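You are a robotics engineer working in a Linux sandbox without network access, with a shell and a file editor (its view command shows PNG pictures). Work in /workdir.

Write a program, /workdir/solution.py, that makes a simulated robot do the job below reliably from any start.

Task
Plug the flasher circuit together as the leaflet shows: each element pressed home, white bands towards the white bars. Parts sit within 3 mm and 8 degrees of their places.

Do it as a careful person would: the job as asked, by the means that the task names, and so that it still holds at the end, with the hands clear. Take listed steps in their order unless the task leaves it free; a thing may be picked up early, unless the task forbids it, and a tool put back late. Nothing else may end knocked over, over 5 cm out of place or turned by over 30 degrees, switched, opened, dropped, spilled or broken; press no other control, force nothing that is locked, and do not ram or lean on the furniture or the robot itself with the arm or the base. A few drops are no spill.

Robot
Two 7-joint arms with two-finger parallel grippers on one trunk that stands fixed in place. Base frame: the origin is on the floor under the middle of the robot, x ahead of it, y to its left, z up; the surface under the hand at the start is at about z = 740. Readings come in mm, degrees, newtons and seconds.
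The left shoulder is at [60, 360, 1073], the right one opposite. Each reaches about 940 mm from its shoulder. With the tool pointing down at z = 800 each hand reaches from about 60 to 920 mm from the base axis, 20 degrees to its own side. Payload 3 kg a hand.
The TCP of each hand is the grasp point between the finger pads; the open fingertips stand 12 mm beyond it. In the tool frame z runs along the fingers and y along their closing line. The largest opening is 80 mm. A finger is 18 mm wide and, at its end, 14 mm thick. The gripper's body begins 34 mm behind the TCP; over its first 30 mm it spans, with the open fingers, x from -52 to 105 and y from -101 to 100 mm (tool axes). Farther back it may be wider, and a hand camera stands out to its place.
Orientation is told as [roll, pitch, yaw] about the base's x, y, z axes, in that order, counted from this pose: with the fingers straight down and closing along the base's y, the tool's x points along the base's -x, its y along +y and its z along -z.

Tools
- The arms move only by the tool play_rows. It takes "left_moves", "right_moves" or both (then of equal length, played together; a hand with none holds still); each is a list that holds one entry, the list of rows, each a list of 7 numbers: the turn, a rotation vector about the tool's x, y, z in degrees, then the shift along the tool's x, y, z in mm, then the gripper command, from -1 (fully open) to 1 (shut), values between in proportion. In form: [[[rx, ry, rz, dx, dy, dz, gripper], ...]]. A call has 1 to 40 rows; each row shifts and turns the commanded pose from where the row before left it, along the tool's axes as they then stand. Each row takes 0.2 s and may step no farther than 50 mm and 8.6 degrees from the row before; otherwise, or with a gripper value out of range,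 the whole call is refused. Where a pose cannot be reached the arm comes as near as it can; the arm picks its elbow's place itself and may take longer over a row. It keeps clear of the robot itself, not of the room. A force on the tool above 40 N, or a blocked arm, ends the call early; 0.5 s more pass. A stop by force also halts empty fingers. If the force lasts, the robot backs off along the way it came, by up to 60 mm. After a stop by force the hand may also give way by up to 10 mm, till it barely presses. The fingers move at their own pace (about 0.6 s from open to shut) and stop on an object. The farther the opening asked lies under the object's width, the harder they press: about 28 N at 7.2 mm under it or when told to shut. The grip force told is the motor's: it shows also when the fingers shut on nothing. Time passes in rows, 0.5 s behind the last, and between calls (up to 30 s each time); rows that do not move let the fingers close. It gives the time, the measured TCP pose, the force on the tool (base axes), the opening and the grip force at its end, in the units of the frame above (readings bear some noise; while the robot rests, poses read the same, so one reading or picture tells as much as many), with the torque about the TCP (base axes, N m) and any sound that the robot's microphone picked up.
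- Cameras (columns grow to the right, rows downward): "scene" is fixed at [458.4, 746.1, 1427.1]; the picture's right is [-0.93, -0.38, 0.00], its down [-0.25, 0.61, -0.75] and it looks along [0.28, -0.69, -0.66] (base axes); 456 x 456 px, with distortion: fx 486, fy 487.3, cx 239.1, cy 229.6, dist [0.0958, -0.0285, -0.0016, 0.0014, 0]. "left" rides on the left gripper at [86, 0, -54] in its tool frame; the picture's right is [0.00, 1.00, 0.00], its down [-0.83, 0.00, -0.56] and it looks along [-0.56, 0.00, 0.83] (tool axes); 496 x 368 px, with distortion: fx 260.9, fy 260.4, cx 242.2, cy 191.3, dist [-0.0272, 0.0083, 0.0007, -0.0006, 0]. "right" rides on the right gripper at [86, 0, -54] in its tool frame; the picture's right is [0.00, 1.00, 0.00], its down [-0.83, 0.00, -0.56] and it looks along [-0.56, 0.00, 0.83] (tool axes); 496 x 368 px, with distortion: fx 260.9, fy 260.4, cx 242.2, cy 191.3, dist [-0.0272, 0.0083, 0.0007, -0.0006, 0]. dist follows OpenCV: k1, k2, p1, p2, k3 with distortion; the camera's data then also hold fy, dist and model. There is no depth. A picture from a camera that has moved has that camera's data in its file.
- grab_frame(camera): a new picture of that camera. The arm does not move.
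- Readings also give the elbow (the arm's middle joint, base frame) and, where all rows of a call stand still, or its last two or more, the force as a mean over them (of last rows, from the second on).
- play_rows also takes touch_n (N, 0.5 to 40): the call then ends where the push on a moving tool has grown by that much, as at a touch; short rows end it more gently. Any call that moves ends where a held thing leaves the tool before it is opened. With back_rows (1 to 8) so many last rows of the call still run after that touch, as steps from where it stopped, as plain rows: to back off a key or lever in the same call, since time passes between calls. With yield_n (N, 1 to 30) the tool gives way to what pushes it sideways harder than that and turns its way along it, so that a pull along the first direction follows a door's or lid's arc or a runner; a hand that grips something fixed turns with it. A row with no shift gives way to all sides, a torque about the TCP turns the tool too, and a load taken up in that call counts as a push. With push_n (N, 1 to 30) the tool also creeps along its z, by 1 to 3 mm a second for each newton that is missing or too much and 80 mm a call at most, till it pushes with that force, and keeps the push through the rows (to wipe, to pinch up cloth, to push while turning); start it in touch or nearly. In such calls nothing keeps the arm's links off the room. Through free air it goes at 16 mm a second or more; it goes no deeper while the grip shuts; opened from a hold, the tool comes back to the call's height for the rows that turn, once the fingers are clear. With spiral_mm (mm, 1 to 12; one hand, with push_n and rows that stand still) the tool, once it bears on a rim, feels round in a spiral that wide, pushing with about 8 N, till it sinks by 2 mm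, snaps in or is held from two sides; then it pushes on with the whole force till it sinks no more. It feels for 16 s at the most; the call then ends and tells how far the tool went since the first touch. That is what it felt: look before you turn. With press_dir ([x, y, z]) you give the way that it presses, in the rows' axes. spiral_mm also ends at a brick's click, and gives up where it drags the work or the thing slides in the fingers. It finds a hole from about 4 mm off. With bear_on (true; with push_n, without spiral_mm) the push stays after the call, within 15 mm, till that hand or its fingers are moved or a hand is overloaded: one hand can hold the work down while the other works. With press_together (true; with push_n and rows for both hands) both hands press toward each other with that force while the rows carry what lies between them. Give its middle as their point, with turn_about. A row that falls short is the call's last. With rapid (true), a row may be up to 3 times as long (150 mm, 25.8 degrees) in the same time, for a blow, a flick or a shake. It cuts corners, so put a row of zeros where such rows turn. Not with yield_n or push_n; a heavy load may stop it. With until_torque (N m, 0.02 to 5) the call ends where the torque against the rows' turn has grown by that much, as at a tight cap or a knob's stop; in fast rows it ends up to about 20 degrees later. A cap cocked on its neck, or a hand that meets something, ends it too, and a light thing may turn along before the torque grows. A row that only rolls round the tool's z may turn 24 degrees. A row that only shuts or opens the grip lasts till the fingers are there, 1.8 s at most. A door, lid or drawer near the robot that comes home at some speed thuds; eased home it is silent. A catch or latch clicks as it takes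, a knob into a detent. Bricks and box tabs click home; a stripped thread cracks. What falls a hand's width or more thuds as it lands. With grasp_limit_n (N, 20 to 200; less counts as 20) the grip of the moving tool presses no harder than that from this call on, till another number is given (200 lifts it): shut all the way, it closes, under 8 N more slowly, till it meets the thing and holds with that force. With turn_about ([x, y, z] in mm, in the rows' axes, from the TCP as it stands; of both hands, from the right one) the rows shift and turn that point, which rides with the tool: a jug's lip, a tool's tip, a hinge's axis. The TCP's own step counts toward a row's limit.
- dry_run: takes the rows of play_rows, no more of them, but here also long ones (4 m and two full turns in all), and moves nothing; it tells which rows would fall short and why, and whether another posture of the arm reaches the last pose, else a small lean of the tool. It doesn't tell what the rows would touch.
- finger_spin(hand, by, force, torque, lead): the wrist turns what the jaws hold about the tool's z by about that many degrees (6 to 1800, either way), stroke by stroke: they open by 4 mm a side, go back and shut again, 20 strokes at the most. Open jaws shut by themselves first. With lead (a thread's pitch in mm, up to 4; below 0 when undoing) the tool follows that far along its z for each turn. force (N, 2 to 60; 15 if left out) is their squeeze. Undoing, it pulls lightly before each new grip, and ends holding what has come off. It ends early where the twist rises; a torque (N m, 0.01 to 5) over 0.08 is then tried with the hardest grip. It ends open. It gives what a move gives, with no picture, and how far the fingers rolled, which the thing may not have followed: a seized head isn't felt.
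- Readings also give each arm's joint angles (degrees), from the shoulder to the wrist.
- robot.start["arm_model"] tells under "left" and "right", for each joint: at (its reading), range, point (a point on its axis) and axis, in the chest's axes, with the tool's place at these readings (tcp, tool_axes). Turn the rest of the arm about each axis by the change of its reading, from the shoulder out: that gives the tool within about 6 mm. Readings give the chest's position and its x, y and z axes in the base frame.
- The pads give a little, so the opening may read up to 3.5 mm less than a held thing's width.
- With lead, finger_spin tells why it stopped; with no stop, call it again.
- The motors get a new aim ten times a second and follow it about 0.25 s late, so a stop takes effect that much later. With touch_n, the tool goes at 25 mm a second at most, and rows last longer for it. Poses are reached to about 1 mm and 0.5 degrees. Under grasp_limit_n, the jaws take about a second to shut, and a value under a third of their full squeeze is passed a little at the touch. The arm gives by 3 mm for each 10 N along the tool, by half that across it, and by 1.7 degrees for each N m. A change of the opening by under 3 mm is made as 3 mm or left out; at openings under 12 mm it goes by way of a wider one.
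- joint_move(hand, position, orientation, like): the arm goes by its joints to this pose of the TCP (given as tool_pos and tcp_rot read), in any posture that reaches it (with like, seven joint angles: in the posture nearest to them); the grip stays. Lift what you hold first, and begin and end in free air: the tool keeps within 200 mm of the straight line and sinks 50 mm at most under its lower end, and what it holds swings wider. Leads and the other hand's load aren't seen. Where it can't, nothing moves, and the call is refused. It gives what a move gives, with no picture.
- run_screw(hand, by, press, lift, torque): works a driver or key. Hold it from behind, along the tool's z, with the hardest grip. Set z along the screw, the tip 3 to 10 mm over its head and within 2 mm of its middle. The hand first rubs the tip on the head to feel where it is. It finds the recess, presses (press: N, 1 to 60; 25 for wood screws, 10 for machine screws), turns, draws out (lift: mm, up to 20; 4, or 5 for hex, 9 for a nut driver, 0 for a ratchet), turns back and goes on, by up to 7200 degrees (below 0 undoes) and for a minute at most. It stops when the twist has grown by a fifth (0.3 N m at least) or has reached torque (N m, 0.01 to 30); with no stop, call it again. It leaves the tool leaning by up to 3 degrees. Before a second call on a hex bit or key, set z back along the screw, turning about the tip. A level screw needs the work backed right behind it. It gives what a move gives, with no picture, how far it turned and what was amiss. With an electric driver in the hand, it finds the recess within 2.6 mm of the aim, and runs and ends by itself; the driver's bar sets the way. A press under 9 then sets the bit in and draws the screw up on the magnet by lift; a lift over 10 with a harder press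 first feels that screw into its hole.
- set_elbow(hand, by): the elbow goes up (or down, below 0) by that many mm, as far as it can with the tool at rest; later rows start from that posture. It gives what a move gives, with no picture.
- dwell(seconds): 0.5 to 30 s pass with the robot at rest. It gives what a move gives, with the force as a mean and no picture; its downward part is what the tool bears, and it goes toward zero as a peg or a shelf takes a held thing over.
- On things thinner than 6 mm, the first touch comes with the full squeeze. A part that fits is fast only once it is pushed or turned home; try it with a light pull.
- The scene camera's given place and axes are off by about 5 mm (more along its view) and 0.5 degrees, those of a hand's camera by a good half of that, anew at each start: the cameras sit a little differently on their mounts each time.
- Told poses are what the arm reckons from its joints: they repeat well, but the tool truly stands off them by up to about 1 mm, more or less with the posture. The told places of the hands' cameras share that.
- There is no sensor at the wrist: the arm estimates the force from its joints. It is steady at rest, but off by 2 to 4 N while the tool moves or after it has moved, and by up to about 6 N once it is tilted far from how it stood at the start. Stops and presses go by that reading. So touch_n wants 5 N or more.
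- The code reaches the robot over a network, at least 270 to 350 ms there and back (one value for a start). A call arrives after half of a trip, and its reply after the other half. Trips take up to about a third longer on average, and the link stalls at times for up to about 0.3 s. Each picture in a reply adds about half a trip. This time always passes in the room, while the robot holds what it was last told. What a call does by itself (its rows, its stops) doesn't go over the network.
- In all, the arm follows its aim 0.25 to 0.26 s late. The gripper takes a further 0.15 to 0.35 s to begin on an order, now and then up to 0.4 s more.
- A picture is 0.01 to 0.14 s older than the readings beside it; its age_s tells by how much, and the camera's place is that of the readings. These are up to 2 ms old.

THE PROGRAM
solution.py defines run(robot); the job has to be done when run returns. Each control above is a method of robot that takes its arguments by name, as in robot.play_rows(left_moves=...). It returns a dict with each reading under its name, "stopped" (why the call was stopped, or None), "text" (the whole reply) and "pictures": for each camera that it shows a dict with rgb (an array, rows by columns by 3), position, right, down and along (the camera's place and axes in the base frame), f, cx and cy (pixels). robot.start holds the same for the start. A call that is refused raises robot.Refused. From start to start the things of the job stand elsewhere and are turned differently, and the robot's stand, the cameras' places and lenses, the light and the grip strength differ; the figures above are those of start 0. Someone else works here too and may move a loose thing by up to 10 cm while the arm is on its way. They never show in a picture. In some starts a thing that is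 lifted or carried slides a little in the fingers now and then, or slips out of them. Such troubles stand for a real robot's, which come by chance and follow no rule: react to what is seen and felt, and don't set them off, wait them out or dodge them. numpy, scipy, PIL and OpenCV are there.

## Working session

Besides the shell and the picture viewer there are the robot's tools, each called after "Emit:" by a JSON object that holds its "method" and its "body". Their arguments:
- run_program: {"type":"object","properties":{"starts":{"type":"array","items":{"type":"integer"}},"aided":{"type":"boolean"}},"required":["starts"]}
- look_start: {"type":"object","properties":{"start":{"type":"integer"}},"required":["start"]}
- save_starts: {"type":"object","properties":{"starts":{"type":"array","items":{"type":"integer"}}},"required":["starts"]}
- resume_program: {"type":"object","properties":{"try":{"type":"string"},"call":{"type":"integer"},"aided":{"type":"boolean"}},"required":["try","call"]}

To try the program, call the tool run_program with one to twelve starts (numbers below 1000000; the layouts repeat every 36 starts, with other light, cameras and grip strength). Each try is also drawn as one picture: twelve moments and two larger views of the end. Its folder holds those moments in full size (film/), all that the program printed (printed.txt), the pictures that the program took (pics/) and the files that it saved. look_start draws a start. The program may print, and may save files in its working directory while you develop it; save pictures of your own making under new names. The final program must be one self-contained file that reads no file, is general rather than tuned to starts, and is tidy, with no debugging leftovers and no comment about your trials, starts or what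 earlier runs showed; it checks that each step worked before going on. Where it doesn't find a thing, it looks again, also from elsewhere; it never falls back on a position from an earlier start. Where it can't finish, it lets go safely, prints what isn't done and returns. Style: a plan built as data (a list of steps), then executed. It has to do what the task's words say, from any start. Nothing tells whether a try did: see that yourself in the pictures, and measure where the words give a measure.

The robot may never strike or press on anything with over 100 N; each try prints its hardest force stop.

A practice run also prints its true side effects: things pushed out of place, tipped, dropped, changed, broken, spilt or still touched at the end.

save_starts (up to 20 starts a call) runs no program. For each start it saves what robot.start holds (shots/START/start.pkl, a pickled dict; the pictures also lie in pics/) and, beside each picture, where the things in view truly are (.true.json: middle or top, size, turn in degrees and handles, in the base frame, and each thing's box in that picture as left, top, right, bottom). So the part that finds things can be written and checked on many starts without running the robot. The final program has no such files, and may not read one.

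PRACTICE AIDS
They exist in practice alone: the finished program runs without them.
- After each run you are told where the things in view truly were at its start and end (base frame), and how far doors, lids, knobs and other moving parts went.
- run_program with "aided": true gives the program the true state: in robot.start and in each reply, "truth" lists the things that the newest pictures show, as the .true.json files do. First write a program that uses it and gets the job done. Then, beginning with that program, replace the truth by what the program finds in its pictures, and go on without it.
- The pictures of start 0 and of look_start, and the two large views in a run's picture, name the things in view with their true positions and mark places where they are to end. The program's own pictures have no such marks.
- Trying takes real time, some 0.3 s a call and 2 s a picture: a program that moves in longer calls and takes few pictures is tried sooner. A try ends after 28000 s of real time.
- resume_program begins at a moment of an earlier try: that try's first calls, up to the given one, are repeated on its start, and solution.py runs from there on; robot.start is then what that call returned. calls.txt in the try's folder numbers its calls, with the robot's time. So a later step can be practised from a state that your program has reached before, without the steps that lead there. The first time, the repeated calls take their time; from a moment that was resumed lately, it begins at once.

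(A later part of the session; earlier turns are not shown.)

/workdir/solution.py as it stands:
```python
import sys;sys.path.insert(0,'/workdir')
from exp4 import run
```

```bash
cd /workdir && ls && wc -l src/*.py && cat build.py && cat src/10_base.py src/15_kit.py
```

```text
__pycache__
ba0.py
bd0.py
build.py
col.pkl
collect.py
dev.py
exp1.py
exp2.py
exp3.py
exp4.py
geo.py
kin0.py
lib0.py
mont.py
parts0.pkl
parts1.pkl
parts10.pkl
parts11.pkl
parts13.pkl
parts14.pkl
parts15.pkl
parts19.pkl
parts2.pkl
parts25.pkl
parts3.pkl
parts30.pkl
parts31.pkl
parts34.pkl
parts4.pkl
parts5.pkl
pics
rec.py
rows0.pkl
rows13.pkl
runs
shots
solution.py
src
src_014
start0
t.py
t_ba.py
t_fit.py
t_hard.py
t_off.py
t_plan.py
t_pro.py
t_ref.py
t_rows.py
t_search.py
t_see.py
t_stat.py
t_why.py
up.py
v
  274 src/10_base.py
  105 src/15_kit.py
  101 src/20_board.py
  407 src/30_sight.py
  314 src/40_plan.py
  126 src/50_arms.py
  491 src/60_job.py
 1818 total
import glob
open('/workdir/solution.py','w').write(''.join(open(f).read() for f in sorted(glob.glob('/workdir/src/*.py'))))
"""Plugs the flasher circuit together in the leaflet's order.

The hand cameras are calibrated on the board's sockets, every element is found by fitting its
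shape to several pictures, and a small planner chooses how to bring it upright into the hand
that reaches its place: directly, from hand to hand, or by way of the free table.
Lengths are in mm; poses are 4 x 4 matrices in the base frame.
"""
from dataclasses import dataclass, replace
from functools import cache
from itertools import product

import cv2
import numpy as np
from scipy.optimize import least_squares
from scipy.spatial.transform import Rotation

# ---------------------------------------------------------------- poses

X, Y, Z = np.eye(3)
DOWN = np.diag([-1.0, 1.0, -1.0])


class Trouble(Exception):
    """A step did not go as it should."""


def pose(rot=None, at=(0, 0, 0)):
    out = np.eye(4)
    if rot is not None:
        out[:3, :3] = rot
    out[:3, 3] = at
    return out


def shift(*at):
    return pose(None, np.ravel(at))


def turn(axis, degrees):
    return pose(Rotation.from_rotvec(np.asarray(axis) * degrees, degrees=True).as_matrix())


def nudge(step):
    """The pose for a shift (mm) and a rotation vector (degrees)."""
    return pose(cv2.Rodrigues(np.radians(step[3:6]))[0], step[:3])


def difference(a, b):
    """The step, in a's axes, that leads from pose a to pose b."""
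    d = inv(a) @ b
    return np.r_[d[:3, 3], Rotation.from_matrix(d[:3, :3]).as_rotvec(degrees=True)]


def within(a, b, mm, degrees):
    """Are these poses no farther apart than that?"""
    step = difference(a, b)
    return norm(step[:3]) < mm and norm(step[3:]) < degrees


def inv(T):
    return np.linalg.inv(T)


def apply(T, points):
    return points @ T[..., :3, :3].swapaxes(-1, -2) + (T[..., None, :3, 3] if T.ndim > 2 else T[:3, 3])


def unit(v):
    return v / (np.linalg.norm(v, axis=-1, keepdims=True) + 1e-12)


def tool_pose(at, rpy):
    return pose(Rotation.from_euler("xyz", rpy, degrees=True).as_matrix() @ DOWN, at)


def norm(v):
    return np.linalg.norm(v, axis=-1)


# ---------------------------------------------------------------- boxes
# A box is the 4 x 4 matrix that maps the cube from -1 to 1 onto it.

CORNERS = np.array([[i, j, k] for i in (-1, 1) for j in (-1, 1) for k in (-1, 1)], float)


def box(*spans):
    """The box with these (from, to) spans in x, y and z; one number spans both ways."""
    spans = np.array([(-s, s) if np.isscalar(s) else s for s in spans], float)
    return pose(np.diag(np.ptp(spans, axis=1) / 2), spans.mean(1))


def lowest(poses, shape):
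    """The height of the lowest corner of the shape (some boxes) in these poses."""
    return apply(poses, apply(shape, CORNERS).reshape(-1, 3))[..., 2].min(-1)


def gaps(a, b):
    """How far boxes a and b (broadcast against each other) are apart at least; below 0 they overlap."""
    a, b = np.broadcast_arrays(a, b)
    sides_a, sides_b = a[..., :3, :3].swapaxes(-1, -2), b[..., :3, :3].swapaxes(-1, -2)
    both = np.concatenate([sides_a, sides_b], -2)
    crossed = np.cross(sides_a[..., :, None, :], sides_b[..., None, :, :]).reshape(*a.shape[:-2], 9, 3)
    axes = unit(np.concatenate([both, crossed + 1e-6 * sides_a[..., [0] * 9, :]], -2))
    apart = abs(axes @ (a[..., :3, 3:] - b[..., :3, 3:]))[..., 0]
    return (apart - abs(axes @ both.swapaxes(-1, -2)).sum(-1)).max(-1)


def clearance(poses, shape, obstacles, enough=10.0):
    """How far the shape (some boxes) stays from the obstacles in each of these poses, up to enough."""
    moved, out = poses[:, None] @ shape, np.full(len(poses), enough)
    if not moved.size:
        return out
    middle, reach = moved[..., :3, 3], abs(moved[..., :3, :3]).sum(-1)
    low, high = middle - reach - enough, middle + reach + enough
    least, most = low.min((0, 1)), high.max((0, 1))
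    for obstacle in obstacles:
        centre, size = obstacle[:3, 3], abs(obstacle[:3, :3]).sum(-1)
        if (least < centre + size).all() and (most > centre - size).all():
            n, m = np.nonzero(((low < centre + size) & (high > centre - size)).all(-1))
            np.minimum.at(out, n, gaps(moved[n, m], obstacle))
    return out


def cast(origin, rays, boxes):
    """For each ray the distance to the first box that it meets, and that box's index (-1: none)."""
    depth, index = np.full(rays.shape[:-1], 1e4, np.float32), np.full(rays.shape[:-1], -1)
    flat = np.moveaxis(rays, -1, 0).astype(np.float32)
    for k, back in enumerate(inv(boxes).astype(np.float32)):
        near, far = np.float32(0), depth
        for start, row in zip(apply(back, np.float32(origin)), back[:3, :3]):
            pace = 1 / (np.tensordot(row, flat, 1) + np.float32(1e-12))
            near, far = np.maximum(near, -start * pace - abs(pace)), np.minimum(far, -start * pace + abs(pace))
        hit = near < far
        depth[hit], index[hit] = near[hit], k
    return depth, index


# ---------------------------------------------------------------- the arms' kinematics

class Chain:
    """An arm's joints, from the model that the robot gives. Works on many postures at once."""

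    def __init__(self, start, side):
        model = start["arm_model"][side]
        chest = pose(np.array(start["chest axes"]).T, start["chest position"])
        self.zero = np.radians(model["at"])
        self.low, self.high = np.radians(model["range"]).T
        self.axes = unit(np.array(model["axis"]) @ chest[:3, :3].T)
        self.points = apply(chest, np.array(model["point"]))
        self.tool = chest @ pose(Rotation.from_matrix(np.array(model["tool_axes"]).T).as_matrix(), model["tcp"])
        self.cross = np.array([np.cross(np.eye(3), a) for a in self.axes])
        self.sense = np.sign(self.axes[0, 2])

    def forward(self, q):
        """Tool poses, joint axes and joint places."""
        rot, at, axes, points = np.tile(np.eye(3), (len(q), 1, 1)), np.zeros((len(q), 3)), [], []
        for j, K in enumerate(self.cross):
            angle = (q[:, j] - self.zero[j])[:, None, None]
            points.append(rot @ self.points[j] + at)
            axes.append(rot @ self.axes[j])
            rot = rot @ (np.eye(3) + np.sin(angle) * K + (1 - np.cos(angle)) * (K @ K))
            at = points[-1] - rot @ self.points[j]
        T = np.tile(np.eye(4), (len(q), 1, 1))
        T[:, :3, :3], T[:, :3, 3] = rot, at
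        return T @ self.tool, np.stack(axes, 1), np.stack(points, 1)

    def follow(self, q, goals, rounds=8, ease=0.0):
        """Goes from postures q to the goals by least joint motion; ease relaxes the elbow too."""
        low, high = self.low + np.radians([4, 4, 4, 27, 4, 6, 4]), self.high - np.radians([4, 4, 4, 16, 4, 4, 4])
        for k in range(rounds + 1):
            T, axes, points = self.forward(q)
            spin = Rotation.from_matrix(goals[:, :3, :3] @ T[:, :3, :3].swapaxes(1, 2)).as_rotvec()
            error = np.c_[(goals[:, :3, 3] - T[:, :3, 3]) / 300, spin]
            if k == rounds:
                return q, norm(error) < 0.002
            J = np.concatenate([np.cross(axes, T[:, None, :3, 3] - points) / 300, axes], 2)
            pull = np.zeros_like(q)
            if k < rounds - 6:
                edge = np.clip(low + 0.35 - q, 0, None) - np.clip(q - high + 0.35, 0, None)
                pull = ease * (2 * edge * [1, 1, 1, 0, 1, 1, 1] - q * [0, 0, 0.6, 0, 0.1, 0, 0])
            want = error - np.einsum("nji,nj->ni", J, pull)
            gain = np.linalg.solve(J.swapaxes(1, 2) @ J + 1e-4 * np.eye(6), want[..., None])
            step = (J @ gain)[..., 0] + pull
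            step /= np.maximum(1, abs(step).max(1, keepdims=True) / 0.35)
            q = np.clip(q + step, low, high)

    def solve(self, goals):
        """An easy posture for each goal, and its strain (inf where it is out of reach)."""
        goals = np.asarray(goals).reshape(-1, 4, 4)
        if not len(goals):
            return np.zeros((0, 7)), np.zeros(0)
        out = goals[:, :3, 3] - 150 * goals[:, :3, 2] - self.points[0]
        q = np.tile(np.radians([0.0, 25, 0, 110, 0, 55, 0]), (len(goals), 1))
        q[:, 0] = self.sense * np.arctan2(out[:, 1], out[:, 0])
        rest = self.forward(q)[0][:, :3, :3].swapaxes(1, 2) @ goals[:, :3, :3]
        q[:, 6] = np.arctan2(rest[:, 1, 0] - rest[:, 0, 1], rest[:, 0, 0] + rest[:, 1, 1])
        q[:, 6] *= np.sign(self.axes[6] @ self.tool[:3, 2])
        middle = (self.low[6] + self.high[6]) / 2
        q[:, 6] = (q[:, 6] - middle + np.pi) % (2 * np.pi) - np.pi + middle
        other = q.copy()
        other[:, 6] -= 2 * np.pi * np.sign(q[:, 6] - middle)
        q, reached = self.follow(np.clip(np.r_[q, other], self.low, self.high), np.r_[goals, goals], 30, 0.5)
        strain = np.where(reached, self.strain(q), np.inf).reshape(2, -1)
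        best = strain.argmin(0) * len(goals) + np.arange(len(goals))
        return q[best], strain.ravel()[best]

    def overreach(self, tools):
        """By about how much the arm is too short for these tool poses, whatever its last joint's range."""
        upper, lower = norm(np.diff(self.points[[0, 3, 5]], axis=0))
        behind = (self.tool[:3, 3] - self.points[5]) @ self.tool[:3, 2]
        beside = norm(np.cross(self.tool[:3, 3] - self.points[5], self.tool[:3, 2]))
        out = tools[:, :3, 3] - behind * tools[:, :3, 2] - self.points[0]
        return np.hypot((out * tools[:, :3, 2]).sum(1), norm(np.cross(out, tools[:, :3, 2])) - beside) - (upper + lower - 4)

    def balls(self, q):
        """Balls (middles and radii) that fill the arm from the elbow to the flange."""
        T, _, points = self.forward(q)
        forearm = [points[:, 3] + share * (points[:, 5] - points[:, 3]) for share in (0, 0.25, 0.5, 0.75, 1)]
        wrist = [T[:, :3, 3] - back * T[:, :3, 2] for back in (215, 170, 125)]
        return np.stack(forearm + wrist, 1), np.array([80, 70, 70, 75, 65, 58, 58, 55])

    def room(self, q, obstacles):
        """How far the arm stays from these boxes in each posture."""
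        middles, radii = self.balls(q)
        half = norm(obstacles[:, :3, :3].swapaxes(1, 2))
        local = apply(inv(obstacles), middles.reshape(-1, 3)) * half[:, None]
        return (norm(np.maximum(abs(local) - half[:, None], 0)).min(0).reshape(middles.shape[:2]) - radii).min(1)

    def strain(self, q):
        room = np.degrees(np.minimum(q - self.low - np.radians([0, 0, 0, 24, 0, 0, 0]), self.high - q))
        return (np.clip(1 - room / 30, 0, None) ** 2).sum(1) + 0.1 * q[:, 2] ** 2


# ---------------------------------------------------------------- pictures

MOUNT = pose(np.array([[0, 1, 0], [-0.8276, 0, -0.5613], [-0.5613, 0, 0.8276]]).T, (86, 0, -54))


class View:
    """A picture, freed of distortion, with the camera's pose as told and as calibrated."""

    def __init__(self, picture):
        self.focal = np.array([picture["f"], picture.get("fy", picture["f"])], float)
        self.centre = np.array([picture["cx"], picture["cy"]], float)
        self.size = np.array(np.shape(picture["rgb"])[1::-1])
        K = np.r_[np.c_[np.diag(self.focal), self.centre], [Z]]
        maps = cv2.initUndistortRectifyMap(K, np.array(picture.get("dist", np.zeros(5)), float), None, K,
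                                           tuple(map(int, self.size)), cv2.CV_32FC1)
        self.rgb = cv2.remap(np.ascontiguousarray(picture["rgb"], np.uint8), *maps, cv2.INTER_CUBIC,
                             borderMode=cv2.BORDER_REPLICATE)
        self.camera = pose(np.array([picture[k] for k in ("right", "down", "along")]).T, picture["position"])
        self.tool = None
        self.hands = np.zeros((0, 4, 4))

    def project(self, points, camera=None):
        camera = self.camera if camera is None else camera
        local = (points - camera[:3, 3]) @ camera[:3, :3]
        return local[..., :2] / np.maximum(local[..., 2:], 1.0) * self.focal + self.centre

    def rays(self, pixels):
        flat = (pixels - self.centre) / self.focal
        return unit(flat @ self.camera[:3, :2].T + self.camera[:3, 2])

    def inside(self, pixels, border=2):
        return ((pixels >= border) & (pixels <= self.size - 1 - border)).all(-1)


def sample(image, pixels, mode=cv2.INTER_LINEAR):
    """The image's values at pixel places of any shape."""
    flat = pixels.reshape(-1, 2).astype(np.float32)
    count = len(flat)
    flat = np.r_[flat, np.zeros((-count % 512, 2), np.float32)].reshape(-1, 512, 2)
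    values = cv2.remap(image, flat, None, mode, borderMode=cv2.BORDER_REPLICATE)
    return values.reshape(-1, *image.shape[2:])[:count].reshape(pixels.shape[:-1] + image.shape[2:])


# ---------------------------------------------------------------- the gripper

SIDES = ("left", "right")
OTHER = dict(zip(SIDES, SIDES[::-1]))
OUTWARD = dict(zip(SIDES, (1, -1)))
STROKE = 60.0
FINGER = np.array([box(9, (0, 15), (-10, 12)), box(10, (0, 19), (-22, -10)), box(11, (0, 26), (-36, -22))])
PALM = np.array([box(21, 104, (-60, -33)), box(32, 104, (-100, -60)), box((-55, -28), 19, (-84, -42)),
                 box((20, 80), 13, (-100, -60)), shift(90, 0, -66) @ turn(Y, -31) @ box(14, 14, 19)])


def fingers(gap):
    """Both fingers in the tool's frame, for one opening or several."""
    one = FINGER + np.multiply.outer(gap, np.outer([0, 0.5, 0, 0], [0, 0, 0, 1]))[..., None, :, :]
    return np.concatenate([one, np.diag([-1.0, -1, 1, 1]) @ one], -3)


def gripper(gap, stroke=0.0):
    """The whole hand, or the room that it needs to come so far along its fingers."""
    both = fingers(gap)
    boxes = np.concatenate([both, np.broadcast_to(PALM, (*both.shape[:-3], *PALM.shape))], -3)
    boxes[..., :-1, 2, 2] += stroke / 2
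    boxes[..., :-1, 2, 3] -= stroke / 2
    return boxes


def bite(gap):
    """The room that the hand needs to come round a thing and to shut on it."""
    boxes = gripper(gap, STROKE)
    for tip, sign in ((0, 1), (len(FINGER), -1)):
        boxes[..., tip, 1, 1] += sign * gap / 4
        boxes[..., tip, 1, 3] -= sign * gap / 4
    return boxes


# ---------------------------------------------------------------- the kit

PIN = 13.0


@dataclass(frozen=True, eq=False)
class Kind:
    """An element's looks. Its frame lies in the body's middle: x towards the band, z away from the pins."""
    name: str
    colour: tuple
    cap: tuple = (0, 0, 0)
    banded: bool = False
    size: tuple = (36, 18, 18)
    pins: tuple = (-9.5, 9.5)

    @property
    def half(self):
        return np.array(self.size) / 2

    @property
    def body(self):
        return box(*self.half)

    @property
    def boxes(self):
        top = self.half[2]
        cap = [box(self.cap[0] / 2, self.cap[1] / 2, (top, top + self.cap[2]))] if self.cap[2] else []
        return np.array([self.body, box(11.5, 2, (-top - PIN, -top))] + cap)


LINK = Kind("link", (230, 228, 223), (20, 2, 0), size=(31, 12, 18))
YELLOW = Kind("yellow resistor", (240, 199, 76), (20, 4, 4))
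ORANGE = Kind("orange resistor", (238, 142, 66), (20, 4, 4))
CAPACITOR = Kind("capacitor", (74, 117, 203), (18, 7, 9))
TRANSISTOR = Kind("transistor", (65, 65, 64), (8, 8, 7), True, pins=(-9.5, 0, 9.5))
RED = Kind("red lamp", (205, 72, 64), (8, 8, 10), True)
GREEN = Kind("green lamp", (86, 180, 105), (8, 8, 10), True)
KEY = Kind("key", (72, 157, 153), (11, 11, 7))
FUSE = Kind("fuse", (168, 174, 176), (20, 5, 5))
SUPPLY = Kind("supply", (113, 80, 146), banded=True, size=(54, 28, 20))
DIODE = Kind("diode", (137, 95, 69), (20, 4, 4), True)

# The leaflet's steps: what goes where on the board (x ahead, y to the left), and which way its band points.
LEAFLET = [
    (LINK, 80, -45, 90), (LINK, -78, -45, 90),
    (YELLOW, 48, 25, 0), (YELLOW, 48, -115, 0),
    (ORANGE, 48, -22, 0), (ORANGE, 48, -68, 0),
    (CAPACITOR, -22, -10, 90), (CAPACITOR, -22, -80, 90),
    (TRANSISTOR, -54, 25, 0), (TRANSISTOR, -54, -115, 0),
    (RED, 2, 25, 0), (GREEN, 2, -115, 0),
    (KEY, 78, 70, 90), (FUSE, 48, 112, 0),
    (SUPPLY, -14, 112, 0), (DIODE, -78, 70, 90),
]
KINDS = list(dict.fromkeys(kind for kind, *_ in LEAFLET))
SOCKETS = np.array([apply(shift(x, y, 0) @ turn(Z, yaw), pin * X) for kind, x, y, yaw in LEAFLET for pin in kind.pins])

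# What stands round the board, in the board's frame (its origin is the middle of its top).
BOARD_TOP, TABLE, MAT = 770.0, -30.0, -24.0
SURROUNDINGS = [
    ("table", box((-430, 700), 1200, (-130, TABLE))),
    ("mat", box((-150, 170), 340, (-130, MAT))),
    ("board", box(98, 140, (-130, 0))),
    *[("rail", box((-126.5, 153.5), (y + d - 3, y + d + 3), (-60, -10))) for y in (-275, -200, 200, 275) for d in (-5.5, 5.5)],
    ("leaflet", shift(182, 0, TABLE) @ turn(Y, 25) @ box((0, 10), 209, (0, 325))),
    ("leaflet", box((215, 330), 209, (TABLE, 30))),
    ("cloth", box((-150, 95), (368, 700), (TABLE, -2))),
    ("tray", box((-152, 133), (-620, -371), (TABLE, 42))),
]
```

```bash
cd /workdir && cat src/20_board.py src/30_sight.py
```

```text
# ---------------------------------------------------------------- the board

def ring_kernel(step):
    r = step * np.hypot(*np.mgrid[-round(7 / step):round(7 / step) + 1, -round(7 / step):round(7 / step) + 1])
    ring, rest = (r > 2.6) & (r < 4.2), (r < 2) | ((r > 5) & (r < 6))
    return cv2.GaussianBlur(np.float32(ring / ring.sum() - rest / rest.sum()), (0, 0), 0.4 / step)


def flatten(view, plane, xs, ys):
    """How bright the view shows a grid on a plane (on a log scale), and where it shows it at all."""
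    pixels = view.project(apply(plane, np.stack(np.meshgrid(xs, ys, [0.0], indexing="ij"), -1)[:, :, 0]))
    return np.log(sample(view.rgb.min(2).astype(np.float32), pixels) + 10), view.inside(pixels)


def find_board(views):
    """The board's pose to a few mm from its pattern of bright rings, or None."""
    plane, step = shift(0, 0, BOARD_TOP), 2.0
    xs, ys = np.arange(300, 1100, step), np.arange(-500, 500, step)
    spots = []
    for view in views:
        bright, seen = flatten(view, plane, xs, ys)
        spots.append(np.clip(cv2.GaussianBlur(bright, (0, 0), 1.5) - cv2.GaussianBlur(bright, (0, 0), 3.5), -0.1, 0.2) * seen)
    best, margin = (0.12, None), 80
    for yaw in range(-12, 13, 2):
        cells = np.round(apply(turn(Z, yaw), SOCKETS)[:, :2] / step).astype(int) + margin
        votes = [sum(s[i:i - 2 * margin, j:j - 2 * margin] for i, j in cells) / len(cells) for s in spots]
        votes = cv2.GaussianBlur(sum(cv2.dilate(v, np.ones((5, 5))) for v in votes), (0, 0), 2)
        i, j = np.unravel_index(votes.argmax(), votes.shape)
        if votes[i, j] > best[0]:
            best = votes[i, j], shift(xs[i + margin], ys[j + margin], BOARD_TOP) @ turn(Z, yaw)
    return best[1]


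def find_rings(view, board, reach=12.0):
    """Which of the board's sockets the view shows, and at which pixels."""
    step = 0.4
    xs, ys = np.arange(-112, 112, step), np.arange(-150, 150, step)
    bright, seen = flatten(view, board, xs, ys)
    score = cv2.filter2D(bright, -1, ring_kernel(step)) * cv2.erode(np.uint8(seen), np.ones((31, 31)))
    peak = (score == cv2.dilate(score, np.ones((15, 15)))) & (score > 0.4)
    i, j = np.nonzero(peak[1:-1, 1:-1])
    i, j = i + 1, j + 1
    if len(i) < 3:
        return np.zeros(0, int), np.zeros((0, 2))
    offset = [0.5 * (a - b) / (a + b - 2 * score[i, j] - 1e-9)
              for a, b in ((score[i - 1, j], score[i + 1, j]), (score[i, j - 1], score[i, j + 1]))]
    found = np.c_[xs[i] + step * offset[0], ys[j] + step * offset[1]]
    shifts = (found[:, None] - SOCKETS[:, :2]).reshape(-1, 2)
    shifts = np.r_[shifts[norm(shifts) < reach], np.zeros((1, 2))]
    misses = norm(found[:, None, None] - SOCKETS[:, None, :2] - shifts).min(0)
    expected = SOCKETS[:, :2] + shifts[np.exp(-(misses / 3) ** 2).sum(0).argmax()]
    for limit in (3.5, 2.5, 1.5):
        distance = norm(found[:, None] - expected)
        which = np.flatnonzero(distance.min(0) < limit)
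        points = found[distance.argmin(0)[which]]
        if len(which) >= 8:
            basis = np.c_[SOCKETS[:, :2], np.full(len(SOCKETS), 100.0)]
            expected += basis @ np.linalg.solve(basis[which].T @ basis[which] + 50 * np.eye(3), basis[which].T @ (points - expected[which]))
    return which, view.project(apply(board, np.c_[points, np.zeros(len(points))]))


def rings_due(view, board, solids):
    """Which of the board's sockets the view should show, past these solids."""
    eye, rims = view.camera[:3, 3], apply(board, SOCKETS[:, None] + 5 * CORNERS[::2] * [1, 1, 0])
    free = cast(eye, unit(rims - eye), np.r_[view.hands, solids])[0] > norm(rims - eye)
    return np.flatnonzero((free & view.inside(view.project(rims), 8)).all(1))


def register(view, board, which, pixels, slack=(0.6, 0.15)):
    """The camera pose that puts the sockets on the rings seen, not far from the one expected."""
    points, spread = apply(board, SOCKETS[which]), np.repeat(slack, 3)

    def misses(step):
        return np.r_[(view.project(points, view.camera @ nudge(step)) - pixels).ravel() / 0.15, step / spread]

    return view.camera @ nudge(least_squares(misses, np.zeros(6), loss="soft_l1").x)


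def calibrate(shots, board):
    """From (hand, view) pairs of the board: its pose, and each hand's camera mount and offset."""
    seen = []
    for side, view in shots:
        which, pixels = find_rings(view, board)
        if len(which) >= 16:
            seen.append((SIDES.index(side), view.tool, register(view, board, which, pixels, (20, 3))))
    if min(sum(k == hand for k, _, _ in seen) for hand in (0, 1)) < 3:
        raise Trouble("too few clear pictures of the board")

    def unpack(x):
        return (board @ nudge(np.r_[x[:3], 0, 0, x[3]]), [MOUNT @ nudge(m) for m in x[4:16].reshape(2, 6)],
                x[16:].reshape(2, 3))

    def misses(x):
        better, mounts, offsets = unpack(x)
        steps = [difference(shift(offsets[k]) @ tool @ mounts[k], better @ inv(board) @ camera) for k, tool, camera in seen]
        return np.r_[(steps / np.repeat([0.25, 0.06], 3)).ravel(), x[2] / 1.0, x[4:16] / ([2, 2, 5, 0.5, 0.5, 0.5] * 2), x[16:] / 0.5]

    better, mounts, offsets = unpack(least_squares(misses, np.zeros(22), loss="soft_l1").x)
    return better, dict(zip(SIDES, mounts)), dict(zip(SIDES, offsets))


# ---------------------------------------------------------------- colours
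# Colours are told as they look under the light that shows the table as TONES["table"].

TONES = {"table": (200, 190, 170), "mat": (116, 128, 132), "board": (73, 104, 127)}
LOOKALIKES = {"rail": [TRANSISTOR], "cloth": [ORANGE, DIODE, LINK], "tray": [ORANGE, DIODE, FUSE, TRANSISTOR],
              "other": [LINK, FUSE, TRANSISTOR]}
GROUNDS = [*TONES, *LOOKALIKES]
GROUND_OF = np.array([GROUNDS.index(name if name in GROUNDS else "other") for name, _ in SURROUNDINGS] + [-1])
FIXED = np.array([shape for _, shape in SURROUNDINGS])


def tints(rgb):
    """Two numbers for the hue and its strength, and the log of the brightness."""
    r, g, b = np.moveaxis(np.asarray(rgb, np.float32), -1, 0)
    total = r + g + b
    return 0.707 * (r - b) / total, 0.408 * (2 * g - r - b) / total, np.log(total / 3)


def likeness(tint, colour, even):
    """How likely these tints are on an evenly lit surface of this colour, or else on a small body."""
    u, v, bright = tint
    cu, cv, own = map(float, tints(colour))
    strength = float(np.hypot(cu, cv))
    du, dv = (cu / strength, cv / strength) if strength > 0.06 else (1.0, 0.0)
    grain = 0.35 * np.exp(-bright)
    along = grain + (0.003 + 0.06 * strength if even else 0.008 + 0.2 * strength)
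    across = grain + (0.002 + 0.02 * strength if even else 0.002 + 0.045 * strength)
    far = (((u - cu) * du + (v - cv) * dv) / along) ** 2 + (((v - cv) * du - (u - cu) * dv) / across) ** 2
    lights = ((0.8, 0.0, 0.07), (0.2, -0.35, 0.35)) if even else ((0.6, -0.03, 0.16), (0.4, -0.65, 0.35))
    lit = sum(share / width * np.exp(-0.5 * ((bright - own - middle) / width) ** 2) for share, middle, width in lights)
    return lit / (along * across) * (1 + far / 6) ** -4


def grounds(origin, rays, board):
    """How far along each ray the fixed surroundings lie, and which of GROUNDS is seen there."""
    depth, index = cast(origin, rays, board @ FIXED)
    place = apply(inv(board), origin + rays * depth[..., None])
    ground = GROUND_OF[index]
    ground[(index < 0) | (place[..., 0] > 330) | ((ground == GROUNDS.index("board")) & (place[..., 2] < -0.5))] = GROUNDS.index("other")
    return depth, ground


def even_out(view, board):
    """Gives the view a map of the light, as told by the table, the mat and the board."""
    pixels = np.stack(np.meshgrid(np.arange(3.5, view.size[0], 8), np.arange(3.5, view.size[1], 8)), -1)
    origin, rays = view.camera[:3, 3], view.rays(pixels)
    ground = grounds(origin, rays, board)[1]
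    known = (ground < 3) & (cast(origin, rays, view.hands)[1] < 0)
    tones = np.array([TONES[name] for name in GROUNDS[:3]])[np.minimum(ground, 2)]
    ratio = np.log((sample(cv2.medianBlur(view.rgb, 5), pixels) + 4.0) / tones)
    light = overall = np.median(ratio[known], 0) if known.any() else np.zeros(3)
    for _ in range(2):
        off = ratio - light
        level = off.mean(-1, keepdims=True)
        weight = (known * np.where(ground == 2, 0.3, 1))[..., None] * np.exp(-((off - level) ** 2).sum(-1, keepdims=True) / 0.01 - (level / 0.6) ** 2)
        light = (cv2.GaussianBlur(ratio * weight, (0, 0), 3) + 0.01 * overall) / (cv2.GaussianBlur(weight, (0, 0), 3)[..., None] + 0.01)
    view.light = np.exp(light).astype(np.float32)


def colours_at(view, pixels, blur):
    soft = cv2.GaussianBlur(view.rgb.astype(np.float32), (0, 0), blur)
    return (sample(soft, pixels) + 4) / sample(view.light, (pixels - 3.5) / 8)


def evidence(rgb, ground, kinds):
    """For each kind, from -1 to 1 per pixel: does it show that kind rather than what should be there?"""
    tint = tints(rgb)
    odds = {kind: likeness(tint, kind.colour, False) for kind in KINDS}
    plain = 400 * (1 + (tint[0] / 0.08) ** 2 + (tint[1] / 0.02) ** 2) ** -2
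    behind = np.zeros_like(plain)
    for k, name in enumerate(GROUNDS):
        near = cv2.dilate(np.uint8(ground == k), np.ones((3, 3))) > 0
        if k < 3:
            expected = likeness([t[near] for t in tint], TONES[name], True) + plain[near] * (2.0 if name == "board" else 0.05)
        else:
            expected = sum(odds[kind][near] for kind in LOOKALIKES[name]) + (name != "rail") * (4 * plain[near] + 30)
        behind[near] = np.maximum(behind[near], expected)
    border = cv2.morphologyEx(np.uint8(ground), cv2.MORPH_GRADIENT, np.ones((3, 3))) > 0
    behind += 8 * plain * border
    all_kinds, out = sum(odds.values()), []
    for kind in kinds:
        others = 0.2 * np.maximum(all_kinds - odds[kind], 0) + 1
        out.append((odds[kind] - behind - others) / (odds[kind] + behind + others + odds[LINK] * kind.banded))
    return out


# ---------------------------------------------------------------- fitting an element to several views

def cube_edges():
    """Per edge of the cube: its two corners and the faces (axis, sign) on its two sides."""
    edges = []
    for axis in range(3):
        i, j = (axis + 1) % 3, (axis + 2) % 3
        for si in (-1, 1):
            for sj in (-1, 1):
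                ends = np.flatnonzero((CORNERS[:, i] == si) & (CORNERS[:, j] == sj))[::si * sj]
                edges.append([*ends, i, si, j, sj])
    return np.array(edges).T


EDGES = cube_edges()
CREDIBLE, CERTAIN = 0.42, 0.72


class Sight:
    """What several views show round one place, each redrawn as a small picture aimed at it."""
    SIZE = 112

    def __init__(self, views, kind, centre, radius, board, others):
        self.kind, self.board, n = kind, board, self.SIZE
        self.solids = np.r_[board @ FIXED, others]
        self.origins = np.array([view.camera[:3, 3] for view in views])
        self.hands = [view.hands for view in views]
        self.scale = 2 * radius / n
        grid = np.stack(np.meshgrid(np.arange(n), np.arange(n)), -1) - (n - 1) / 2
        lenses, maps, colours, self.weights = [], [], [], []
        for view, origin in zip(views, self.origins):
            distance, along = norm(centre - origin), unit(centre - origin)
            right = unit(np.cross(view.camera[:3, 1], along))
            axes = np.array([right, np.cross(along, right), along])
            lenses.append(np.array([[1, 0, 0], [0, 1, 0], [0, 0, self.scale / distance]]) @ np.c_[axes, -axes @ origin])
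            rays = unit(grid @ axes[:2] * self.scale + distance * along)
            pixels = view.project(origin + 100 * rays)
            grain = (centre - origin) @ view.camera[:3, 2] / view.focal[0]
            rgb = colours_at(view, pixels, max(0.5, 0.5 * self.scale / grain))
            depth, ground = grounds(origin, rays, board)
            other = cast(origin, rays, others)[0]
            ground[other < depth] = GROUNDS.index("other")
            hand = cast(origin, rays, view.hands)[0]
            ground[hand < 1e3] = GROUNDS.index("other")
            shown = view.inside(pixels) & (np.minimum(np.minimum(depth, other), hand) > distance - 25)
            shown = cv2.erode(np.float32(shown), np.ones((3, 3)))
            vote = evidence(rgb, ground, [kind])[0] * shown
            vote[(vote < 0) & (np.minimum(np.minimum(depth, other), hand) < distance)] *= 0.3
            maps.append(np.dstack([*self.flux(vote, grid), *self.edges(rgb, shown)]))
            colours.append(np.dstack([rgb, shown]))
            self.weights.append(1 / (0.6 + grain))
        self.lenses, self.weights = np.float32(lenses), np.array(self.weights) / sum(self.weights)
        self.maps, self.colours = np.float32(np.vstack(maps)), np.float32(np.vstack(colours))
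        self.whites = np.dstack([np.log(self.colours[..., :3].min(2) + 5), self.colours[..., 3]])
        self.offsets = np.float32((n - 1) / 2 + np.outer(np.arange(len(views)), [0, n]))

    @staticmethod
    def flux(vote, grid):
        """A field whose flow out of any outline is the sum of the votes inside it."""
        k = 2 * np.pi * np.stack(np.meshgrid(*[np.fft.fftfreq(len(vote))] * 2))
        waves = np.fft.fft2(vote) / (1e-9 + (k ** 2).sum(0))
        return np.fft.ifft2(-1j * k * waves).real + vote.mean() * np.moveaxis(grid, -1, 0) / 2

    def edges(self, rgb, shown):
        """Each edge's direction as a doubled angle, at a strength of up to 1."""
        soft = cv2.GaussianBlur(rgb, (0, 0), 0.6)
        gy, gx = np.gradient(soft, axis=(0, 1))
        xx, yy, xy = (gx * gx).mean(2), (gy * gy).mean(2), (gx * gy).mean(2)
        faint = 0.022 * self.scale * (cv2.blur(soft.mean(2), (7, 7)) + 25)
        strength = shown / (cv2.dilate(xx + yy, np.ones((5, 5))) + faint ** 2)
        return (yy - xx) * strength, -2 * xy * strength

    def pixels(self, points):
        """Places in the stacked pictures, with the views as the first axis."""
        flat = np.float32(points).reshape(-1, 3)
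        seen = flat @ self.lenses[:, :, :3].swapaxes(1, 2) + self.lenses[:, None, :, 3]
        limit = self.SIZE / 2 - 1
        spots = np.clip(seen[..., :2] / seen[..., 2:], -limit, limit) + self.offsets[:, None]
        return spots.reshape(-1, *points.shape[:-1], 2)

    def outline(self, poses):
        """Per pose: the votes inside the body's outline and the support of its edges."""
        corners = self.pixels(apply(poses, CORNERS * self.kind.half))
        start, end, i, si, j, sj = EDGES
        eye = np.einsum("vnk,nkj->vnj", self.origins[:, None] - poses[:, :3, 3], poses[:, :3, :3]) / self.kind.half
        left, right = np.float32(eye[..., i] * si > 1), np.float32(eye[..., j] * sj > 1)
        run = corners[:, :, end] - corners[:, :, start]
        steps = np.float32([0.1, 0.26, 0.42, 0.58, 0.74, 0.9])[:, None, None, None, None]
        seen = sample(self.maps, corners[:, :, start] + steps * run).mean(0)
        dx, dy = run[..., 0], run[..., 1]
        votes = ((right - left) * (seen[..., 0] * dy - seen[..., 1] * dx)).sum(-1)
        support = (seen[..., 2] * (dx * dx - dy * dy) + seen[..., 3] * 2 * dx * dy) / (np.hypot(dx, dy) + 0.1)
        support = (support * (abs(left - right) + 0.7 * left * right)).sum(-1)
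        length, width, height = self.kind.size
        return (self.weights @ votes * self.scale ** 2 / (1.4 * length * max(width, height)),
                self.weights @ support * self.scale / (3 * (length + height)))

    def sunk(self, poses, points):
        """How deep these points of the element would lie under the table, the mat, a rail or the board."""
        place = apply(inv(self.board) @ poses, points)
        ground = FIXED[GROUND_OF[:-1] < 4]
        depth = np.diagonal(ground, 0, 1, 2)[:, :3] - abs(place[:, :, None] - ground[:, :3, 3])
        return np.maximum(depth.min(-1).max((1, 2)), 0)

    def band(self, poses):
        """Per pose and long face (+y, -y, +z, -z): how much whiter the band's place is than the body beside it."""
        half = self.kind.half
        faces = np.array([Y, -Y, Z, -Z])
        spots = (faces[:, None] + np.cross(faces, X)[:, None] * [[-0.7], [0], [0.7]]) * half
        spots = spots + (half[0] - np.array([2.6, 5.0, 8.0]))[:, None, None, None] * X
        facing = np.einsum("vnk,nfk->vnf", unit(self.origins[:, None] - poses[:, :3, 3]), faces @ poses[:, :3, :3].swapaxes(1, 2))
        seen = sample(self.whites, self.pixels(apply(poses, spots.reshape(-1, 3)))).reshape(*facing.shape[:2], 3, 4, 3, 2)
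        white, shown = seen[..., 0], seen[:, :, 1, :, :, 1]
        whiter = (np.clip((white[:, :, 0] + white[:, :, 1]) / 2 - white[:, :, 2], -0.6, 0.9) * shown).mean(-1)
        return np.tensordot(self.weights, np.clip(facing - 0.15, 0, 0.6) * whiter, 1)

    def score(self, poses):
        votes, support = self.outline(poses)
        return 0.7 * votes + support + (0.25 * self.band(poses).sum(1) if self.kind.banded else 0)

    def stands_out(self, poses, points, axis, flank):
        """Per pose: do these points of a slim piece along this axis differ from what flanks them?"""
        points = apply(poses, np.array(points, float))
        visible = np.array([[cast(origin, unit(p - origin), np.r_[self.solids, hands, [T @ self.kind.body]])[0] > norm(p - origin) - 0.2
                             for T, p in zip(poses, points)] for origin, hands in zip(self.origins, self.hands)])
        across = unit(np.cross(poses[None, :, None, :3, axis], points - self.origins[:, None, None]))
        views, steps = np.arange(len(self.origins)), np.array([-flank, -1, 0, 1, flank])[:, None, None, None, None]
        seen = sample(self.colours, self.pixels(points + across * steps)[views, :, views])
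        shade = np.log(seen[..., :3] + 10)
        left, right, middle = shade[:, :1], shade[:, 4:], shade[:, 1:4]
        contrast = norm(middle - np.clip(middle, np.minimum(left, right), np.maximum(left, right))).max(1)
        return self.weights @ (visible * seen[..., 3].min(1) * (np.minimum(contrast / 0.25, 1) - 0.4)).mean(-1)

    def details(self, poses):
        """Per pose: how well the pins, the cap and the band are seen where they should be."""
        kind, (hx, hy, hz) = self.kind, self.kind.half
        score = self.stands_out(poses, [(x, 0, -hz - z) for x in kind.pins for z in (4, 6.5, 9)], 2, 4.0)
        long, wide, high = kind.cap
        if long > 1.5 * wide:
            score += 0.6 * self.stands_out(poses, [(x, 0, hz + 0.6 * high + 0.1) for x in (-3, 0, 3)], 0, max(wide, high) / 2 + 2.5)
        elif high:
            score += 0.4 * self.stands_out(poses, [(0, 0, hz + high * z) for z in (0.5, 0.8)], 2, long / 2 + 3)
        if kind.banded:
            score += self.band(poses) @ [1, 1, 1, -0.5]
        pins = np.array([[x, 0, -hz - z] for x in kind.pins for z in (5, PIN)])
        plugged = (norm(apply(inv(self.board) @ poses, pins)[:, :, None, :2] - SOCKETS[:, :2]).min(-1) < 5).all(1)
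        return score - 0.1 * np.maximum(self.sunk(poses, pins) - 2.5, 0) * ~plugged


def jostle(poses, spread, rng):
    """Poses shifted and turned at random, by so many mm and degrees."""
    out = poses.copy()
    size = rng.uniform(0.3, 1.3, (len(poses), 1))
    out[:, :3, 3] += size * spread[0] * rng.normal(size=(len(poses), 3))
    turns = Rotation.from_rotvec(size * spread[1] * rng.normal(size=(len(poses), 3)) * [1.6, 1, 1], degrees=True)
    out[:, :3, :3] = out[:, :3, :3] @ turns.as_matrix()
    return out


def evolve(score, herds, spreads, brood, rng, vary=jostle):
    """Improves each herd of candidates by varying its best ones. Gives each herd's best and its score."""
    rows, flat = np.arange(len(herds))[:, None], (-1, *herds.shape[2:])
    scores = score(herds.reshape(flat)).reshape(len(herds), -1)
    for spread in spreads:
        keep = np.argsort(-scores, 1)[:, :5]
        parents = herds[rows, keep[:, rng.integers(keep.shape[1], size=brood)]]
        fresh = vary(parents.reshape(flat), spread, rng)
        herds = np.concatenate([herds[rows, keep], fresh.reshape(parents.shape)], 1)
        scores = np.c_[scores[rows, keep], score(fresh).reshape(len(herds), -1)]
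    return herds[rows[:, 0], scores.argmax(1)], scores.max(1)


@dataclass(eq=False)
class Part:
    """An element as last seen: score tells how well its shape fitted, margin how sure it is which way pins and band point."""
    kind: Kind
    pose: np.ndarray
    score: float = 0.0
    margin: float = 0.0

    @property
    def trust(self):
        return self.score + 0.4 * np.clip(self.margin, 0, 1)

    @property
    def at(self):
        return self.pose[:3, 3]

    @property
    def boxes(self):
        return self.pose @ self.kind.boxes


def clear_views(views, point, solids, most=5):
    """The nearest views that show this point, from directions that differ."""
    rated = []
    for view in views:
        origin, spots = view.camera[:3, 3], point + 9 * CORNERS
        free = view.inside(view.project(spots), 6) & (cast(origin, unit(spots - origin), np.r_[solids, view.hands])[0] > norm(point - origin) - 22)
        if free.mean() > 0.6:
            rated.append([free.mean() ** 2 / norm(point - origin), unit(point - origin), view])
    chosen = []
    while rated and len(chosen) < most:
        _, along, view = rated.pop(int(np.argmax([r[0] for r in rated])))
        chosen.append(view)
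        for r in rated:
            r[0] *= 1 - 0.45 * np.exp(-(norm(r[1] - along) / 0.3) ** 2)
    return chosen


def fit(views, kind, centre, board, others, known=None):
    """The element of this kind that best explains the views near this place."""
    rng = np.random.default_rng(0)
    sight = Sight(views, kind, centre, 32 + kind.half[0], board, others)
    supports = board @ FIXED[GROUND_OF[:-1] < 5]

    def score(candidates):
        return sight.score(candidates) - 0.03 * sight.sunk(candidates, CORNERS * kind.half)

    def oriented(body, value):
        rolls = range(0, 360, 90 if kind.size[1] == kind.size[2] else 180)
        ways = np.array([body @ turn(Z, flip) @ turn(X, roll) for flip in ((0, 180) if kind.banded else (0,)) for roll in rolls])
        afloat = gaps((ways[:, None] @ kind.boxes)[:, :, None], supports).min((1, 2))
        marks = sight.details(ways) - 0.05 * np.maximum(afloat - 2, 0)
        return Part(kind, ways[marks.argmax()], value + 0.3 * marks.max(), np.ptp(np.sort(marks)[-2:]))

    herds, count = 8, 2400
    yaws = (np.arange(count) // (count // herds) % 4 + rng.random(count)) * 45 + rng.choice([0, 180], count)
    angles = np.c_[rng.choice([0, 90, 0, 90, 30, 60, 120, 150], count), rng.choice([0] * 12 + [-25, 25, 90], count), yaws]
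    poses = np.tile(np.eye(4), (count, 1, 1))
    poses[:, :3, :3] = Rotation.from_euler("xyz", angles, degrees=True).as_matrix()
    poses[:, :2, 3] = centre[:2] + rng.normal(0, 6, (count, 2))
    spots = np.c_[centre[:2] + rng.normal(0, 8, (20, 2)), np.full(20, board[2, 3] + 100)]
    floors = [p[2] - cast(p, -Z[None], supports)[0][0] for p in spots]
    poses[:, 2, 3] = rng.choice(floors, count) + abs(poses[:, 2, :3]) @ kind.half + PIN * (np.arange(count) >= count / 2) * rng.random(count) ** 0.5
    if known is not None:
        poses[:count // herds] = jostle(np.tile(known, (count // herds, 1, 1)), (1, 2), rng)
    bodies, values = evolve(score, poses.reshape(herds, -1, 4, 4), zip(np.geomspace(3.5, 0.7, 10), np.geomspace(12, 2.5, 10)), 45, rng)
    rough = max((oriented(bodies[k], values[k]) for k in np.argsort(-values)[:3]), key=lambda part: part.score)
    sight = Sight(views, kind, rough.at, 22 + kind.half[0], board, others)
    bodies, values = evolve(score, rough.pose[None, None], zip(np.geomspace(1.5, 0.15, 9), np.geomspace(5, 0.6, 9)), 120, rng)
    return oriented(bodies[0], values[0])


def refit(views, part, axes, slack, board, others):
    """The part as the views show it, shifted and turned along these axes by about the slack (mm and degrees)."""
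    rng, frame = np.random.default_rng(0), pose(axes, part.at)
    sight = Sight(views, part.kind, part.at, 20 + part.kind.half[0] + max(slack[:3]), board, others)

    def moved(steps):
        out = np.tile(np.eye(4), (len(steps), 1, 1))
        out[:, :3, :3] = Rotation.from_rotvec(steps[:, 3:] * slack[3:], degrees=True).as_matrix()
        out[:, :3, 3] = steps[:, :3] * slack[:3]
        return frame @ out @ inv(frame) @ part.pose

    def vary(steps, spread, rng):
        return steps + spread * rng.uniform(0.3, 1.3, (len(steps), 1)) * rng.normal(size=steps.shape)

    steps, values = evolve(lambda steps: sight.score(moved(steps)) - 0.004 * (steps ** 2).sum(1),
                           rng.normal(size=(3, 300, 6)), np.geomspace(0.6, 0.03, 11), 70, rng, vary)
    best = moved(steps)[values.argmax()]
    flips = np.array([best @ turn(Z, flip) @ turn(X, roll) for flip in ((0, 180) if part.kind.banded else (0,))
                      for roll in range(0, 360, 90 if part.kind.size[1] == part.kind.size[2] else 180)])
    marks = sight.details(flips)
    return replace(part, pose=best, score=values.max() + 0.3 * marks[0], margin=marks[0] - marks[1:].max())


def prospects(views, board, kinds, others):
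    """Per kind: the places over the table where the views agree on its colour, best first."""
    step, heights = 3.0, (-16.0, 4.0)
    xs, ys = np.arange(-380, 250, step), np.arange(-520, 520, step)
    grid = apply(board, np.stack(np.meshgrid(xs, ys, heights, indexing="ij"), -1))
    votes, counts = np.zeros((*grid.shape[:3], len(kinds)), np.float32), np.zeros(grid.shape[:3], np.float32)
    for view in views:
        pixels = np.stack(np.meshgrid(np.arange(0.5, view.size[0], 2), np.arange(0.5, view.size[1], 2)), -1)
        origin, rays = view.camera[:3, 3], view.rays(pixels)
        depth, ground = grounds(origin, rays, board)
        blocked = cast(origin, rays, np.r_[view.hands, others])[0] < depth
        depth[cv2.dilate(np.uint8(blocked), np.ones((3, 3))) > 0] = 0
        vote = np.dstack(evidence(colours_at(view, pixels, 0.9), ground, kinds)).astype(np.float32)
        spots, distance = view.project(grid), norm(grid - origin)
        shown = view.inside(spots)
        cells = np.minimum(np.round((spots[shown] - 0.5) / 2).astype(int), np.array(depth.shape[::-1]) - 1)[:, ::-1]
        weight = (depth[tuple(cells.T)] > distance[shown] - 5) * (250 / np.maximum(distance[shown], 200)) ** 2
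        votes[shown] += weight[:, None] * (vote[tuple(cells.T)] + 1)
        counts[shown] += weight
    found = {}
    for k, kind in enumerate(kinds):
        share = cv2.GaussianBlur(votes[..., k] / (counts + 0.3), (0, 0), 1.5)
        best = share.max(2) * ((xs[:, None] < 172) | (abs(ys) > 205))
        i, j = np.nonzero((best == cv2.dilate(best, np.ones((11, 11)))) & (best > 0.15))
        order = np.argsort(-best[i, j])
        found[kind] = [(best[a, b], grid[a, b, share[a, b].argmax()]) for a, b in zip(i[order], j[order])]
    return found


def boxes_of(parts):
    return np.concatenate([np.zeros((0, 4, 4))] + [part.boxes for part in parts])


def search(views, board, wanted, known):
    """The wanted elements (a list of kinds) as far as the views show them apart from the known ones."""
    kinds = sorted(set(wanted), key=lambda kind: -norm(np.array(tints(kind.colour)[:2])) - kind.banded)
    hints, found = prospects(views, board, kinds, boxes_of(known)), []
    for kind in kinds:
        fits, count = [], wanted.count(kind)
        for strength, at in hints[kind][:count + 5]:
            taken = known + found + [part for part in fits if part.score > CREDIBLE]
            if strength < 0.8 or sum(part.score > CERTAIN for part in fits) >= count:
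                break
            nearby = boxes_of(part for part in known + found if norm(part.at - at) < 120)
            chosen = clear_views(views, at, np.r_[board @ FIXED, nearby])
            if len(chosen) >= 2 and all(norm((part.at - at)[:2]) > 15 for part in taken):
                fits.append(fit(chosen, kind, at, board, nearby))
        for part in sorted(fits, key=lambda part: -part.score):
            if count and part.score > CREDIBLE and all(norm(other.at - part.at) > 13 for other in known + found):
                found.append(part)
                count -= 1
    return found
```

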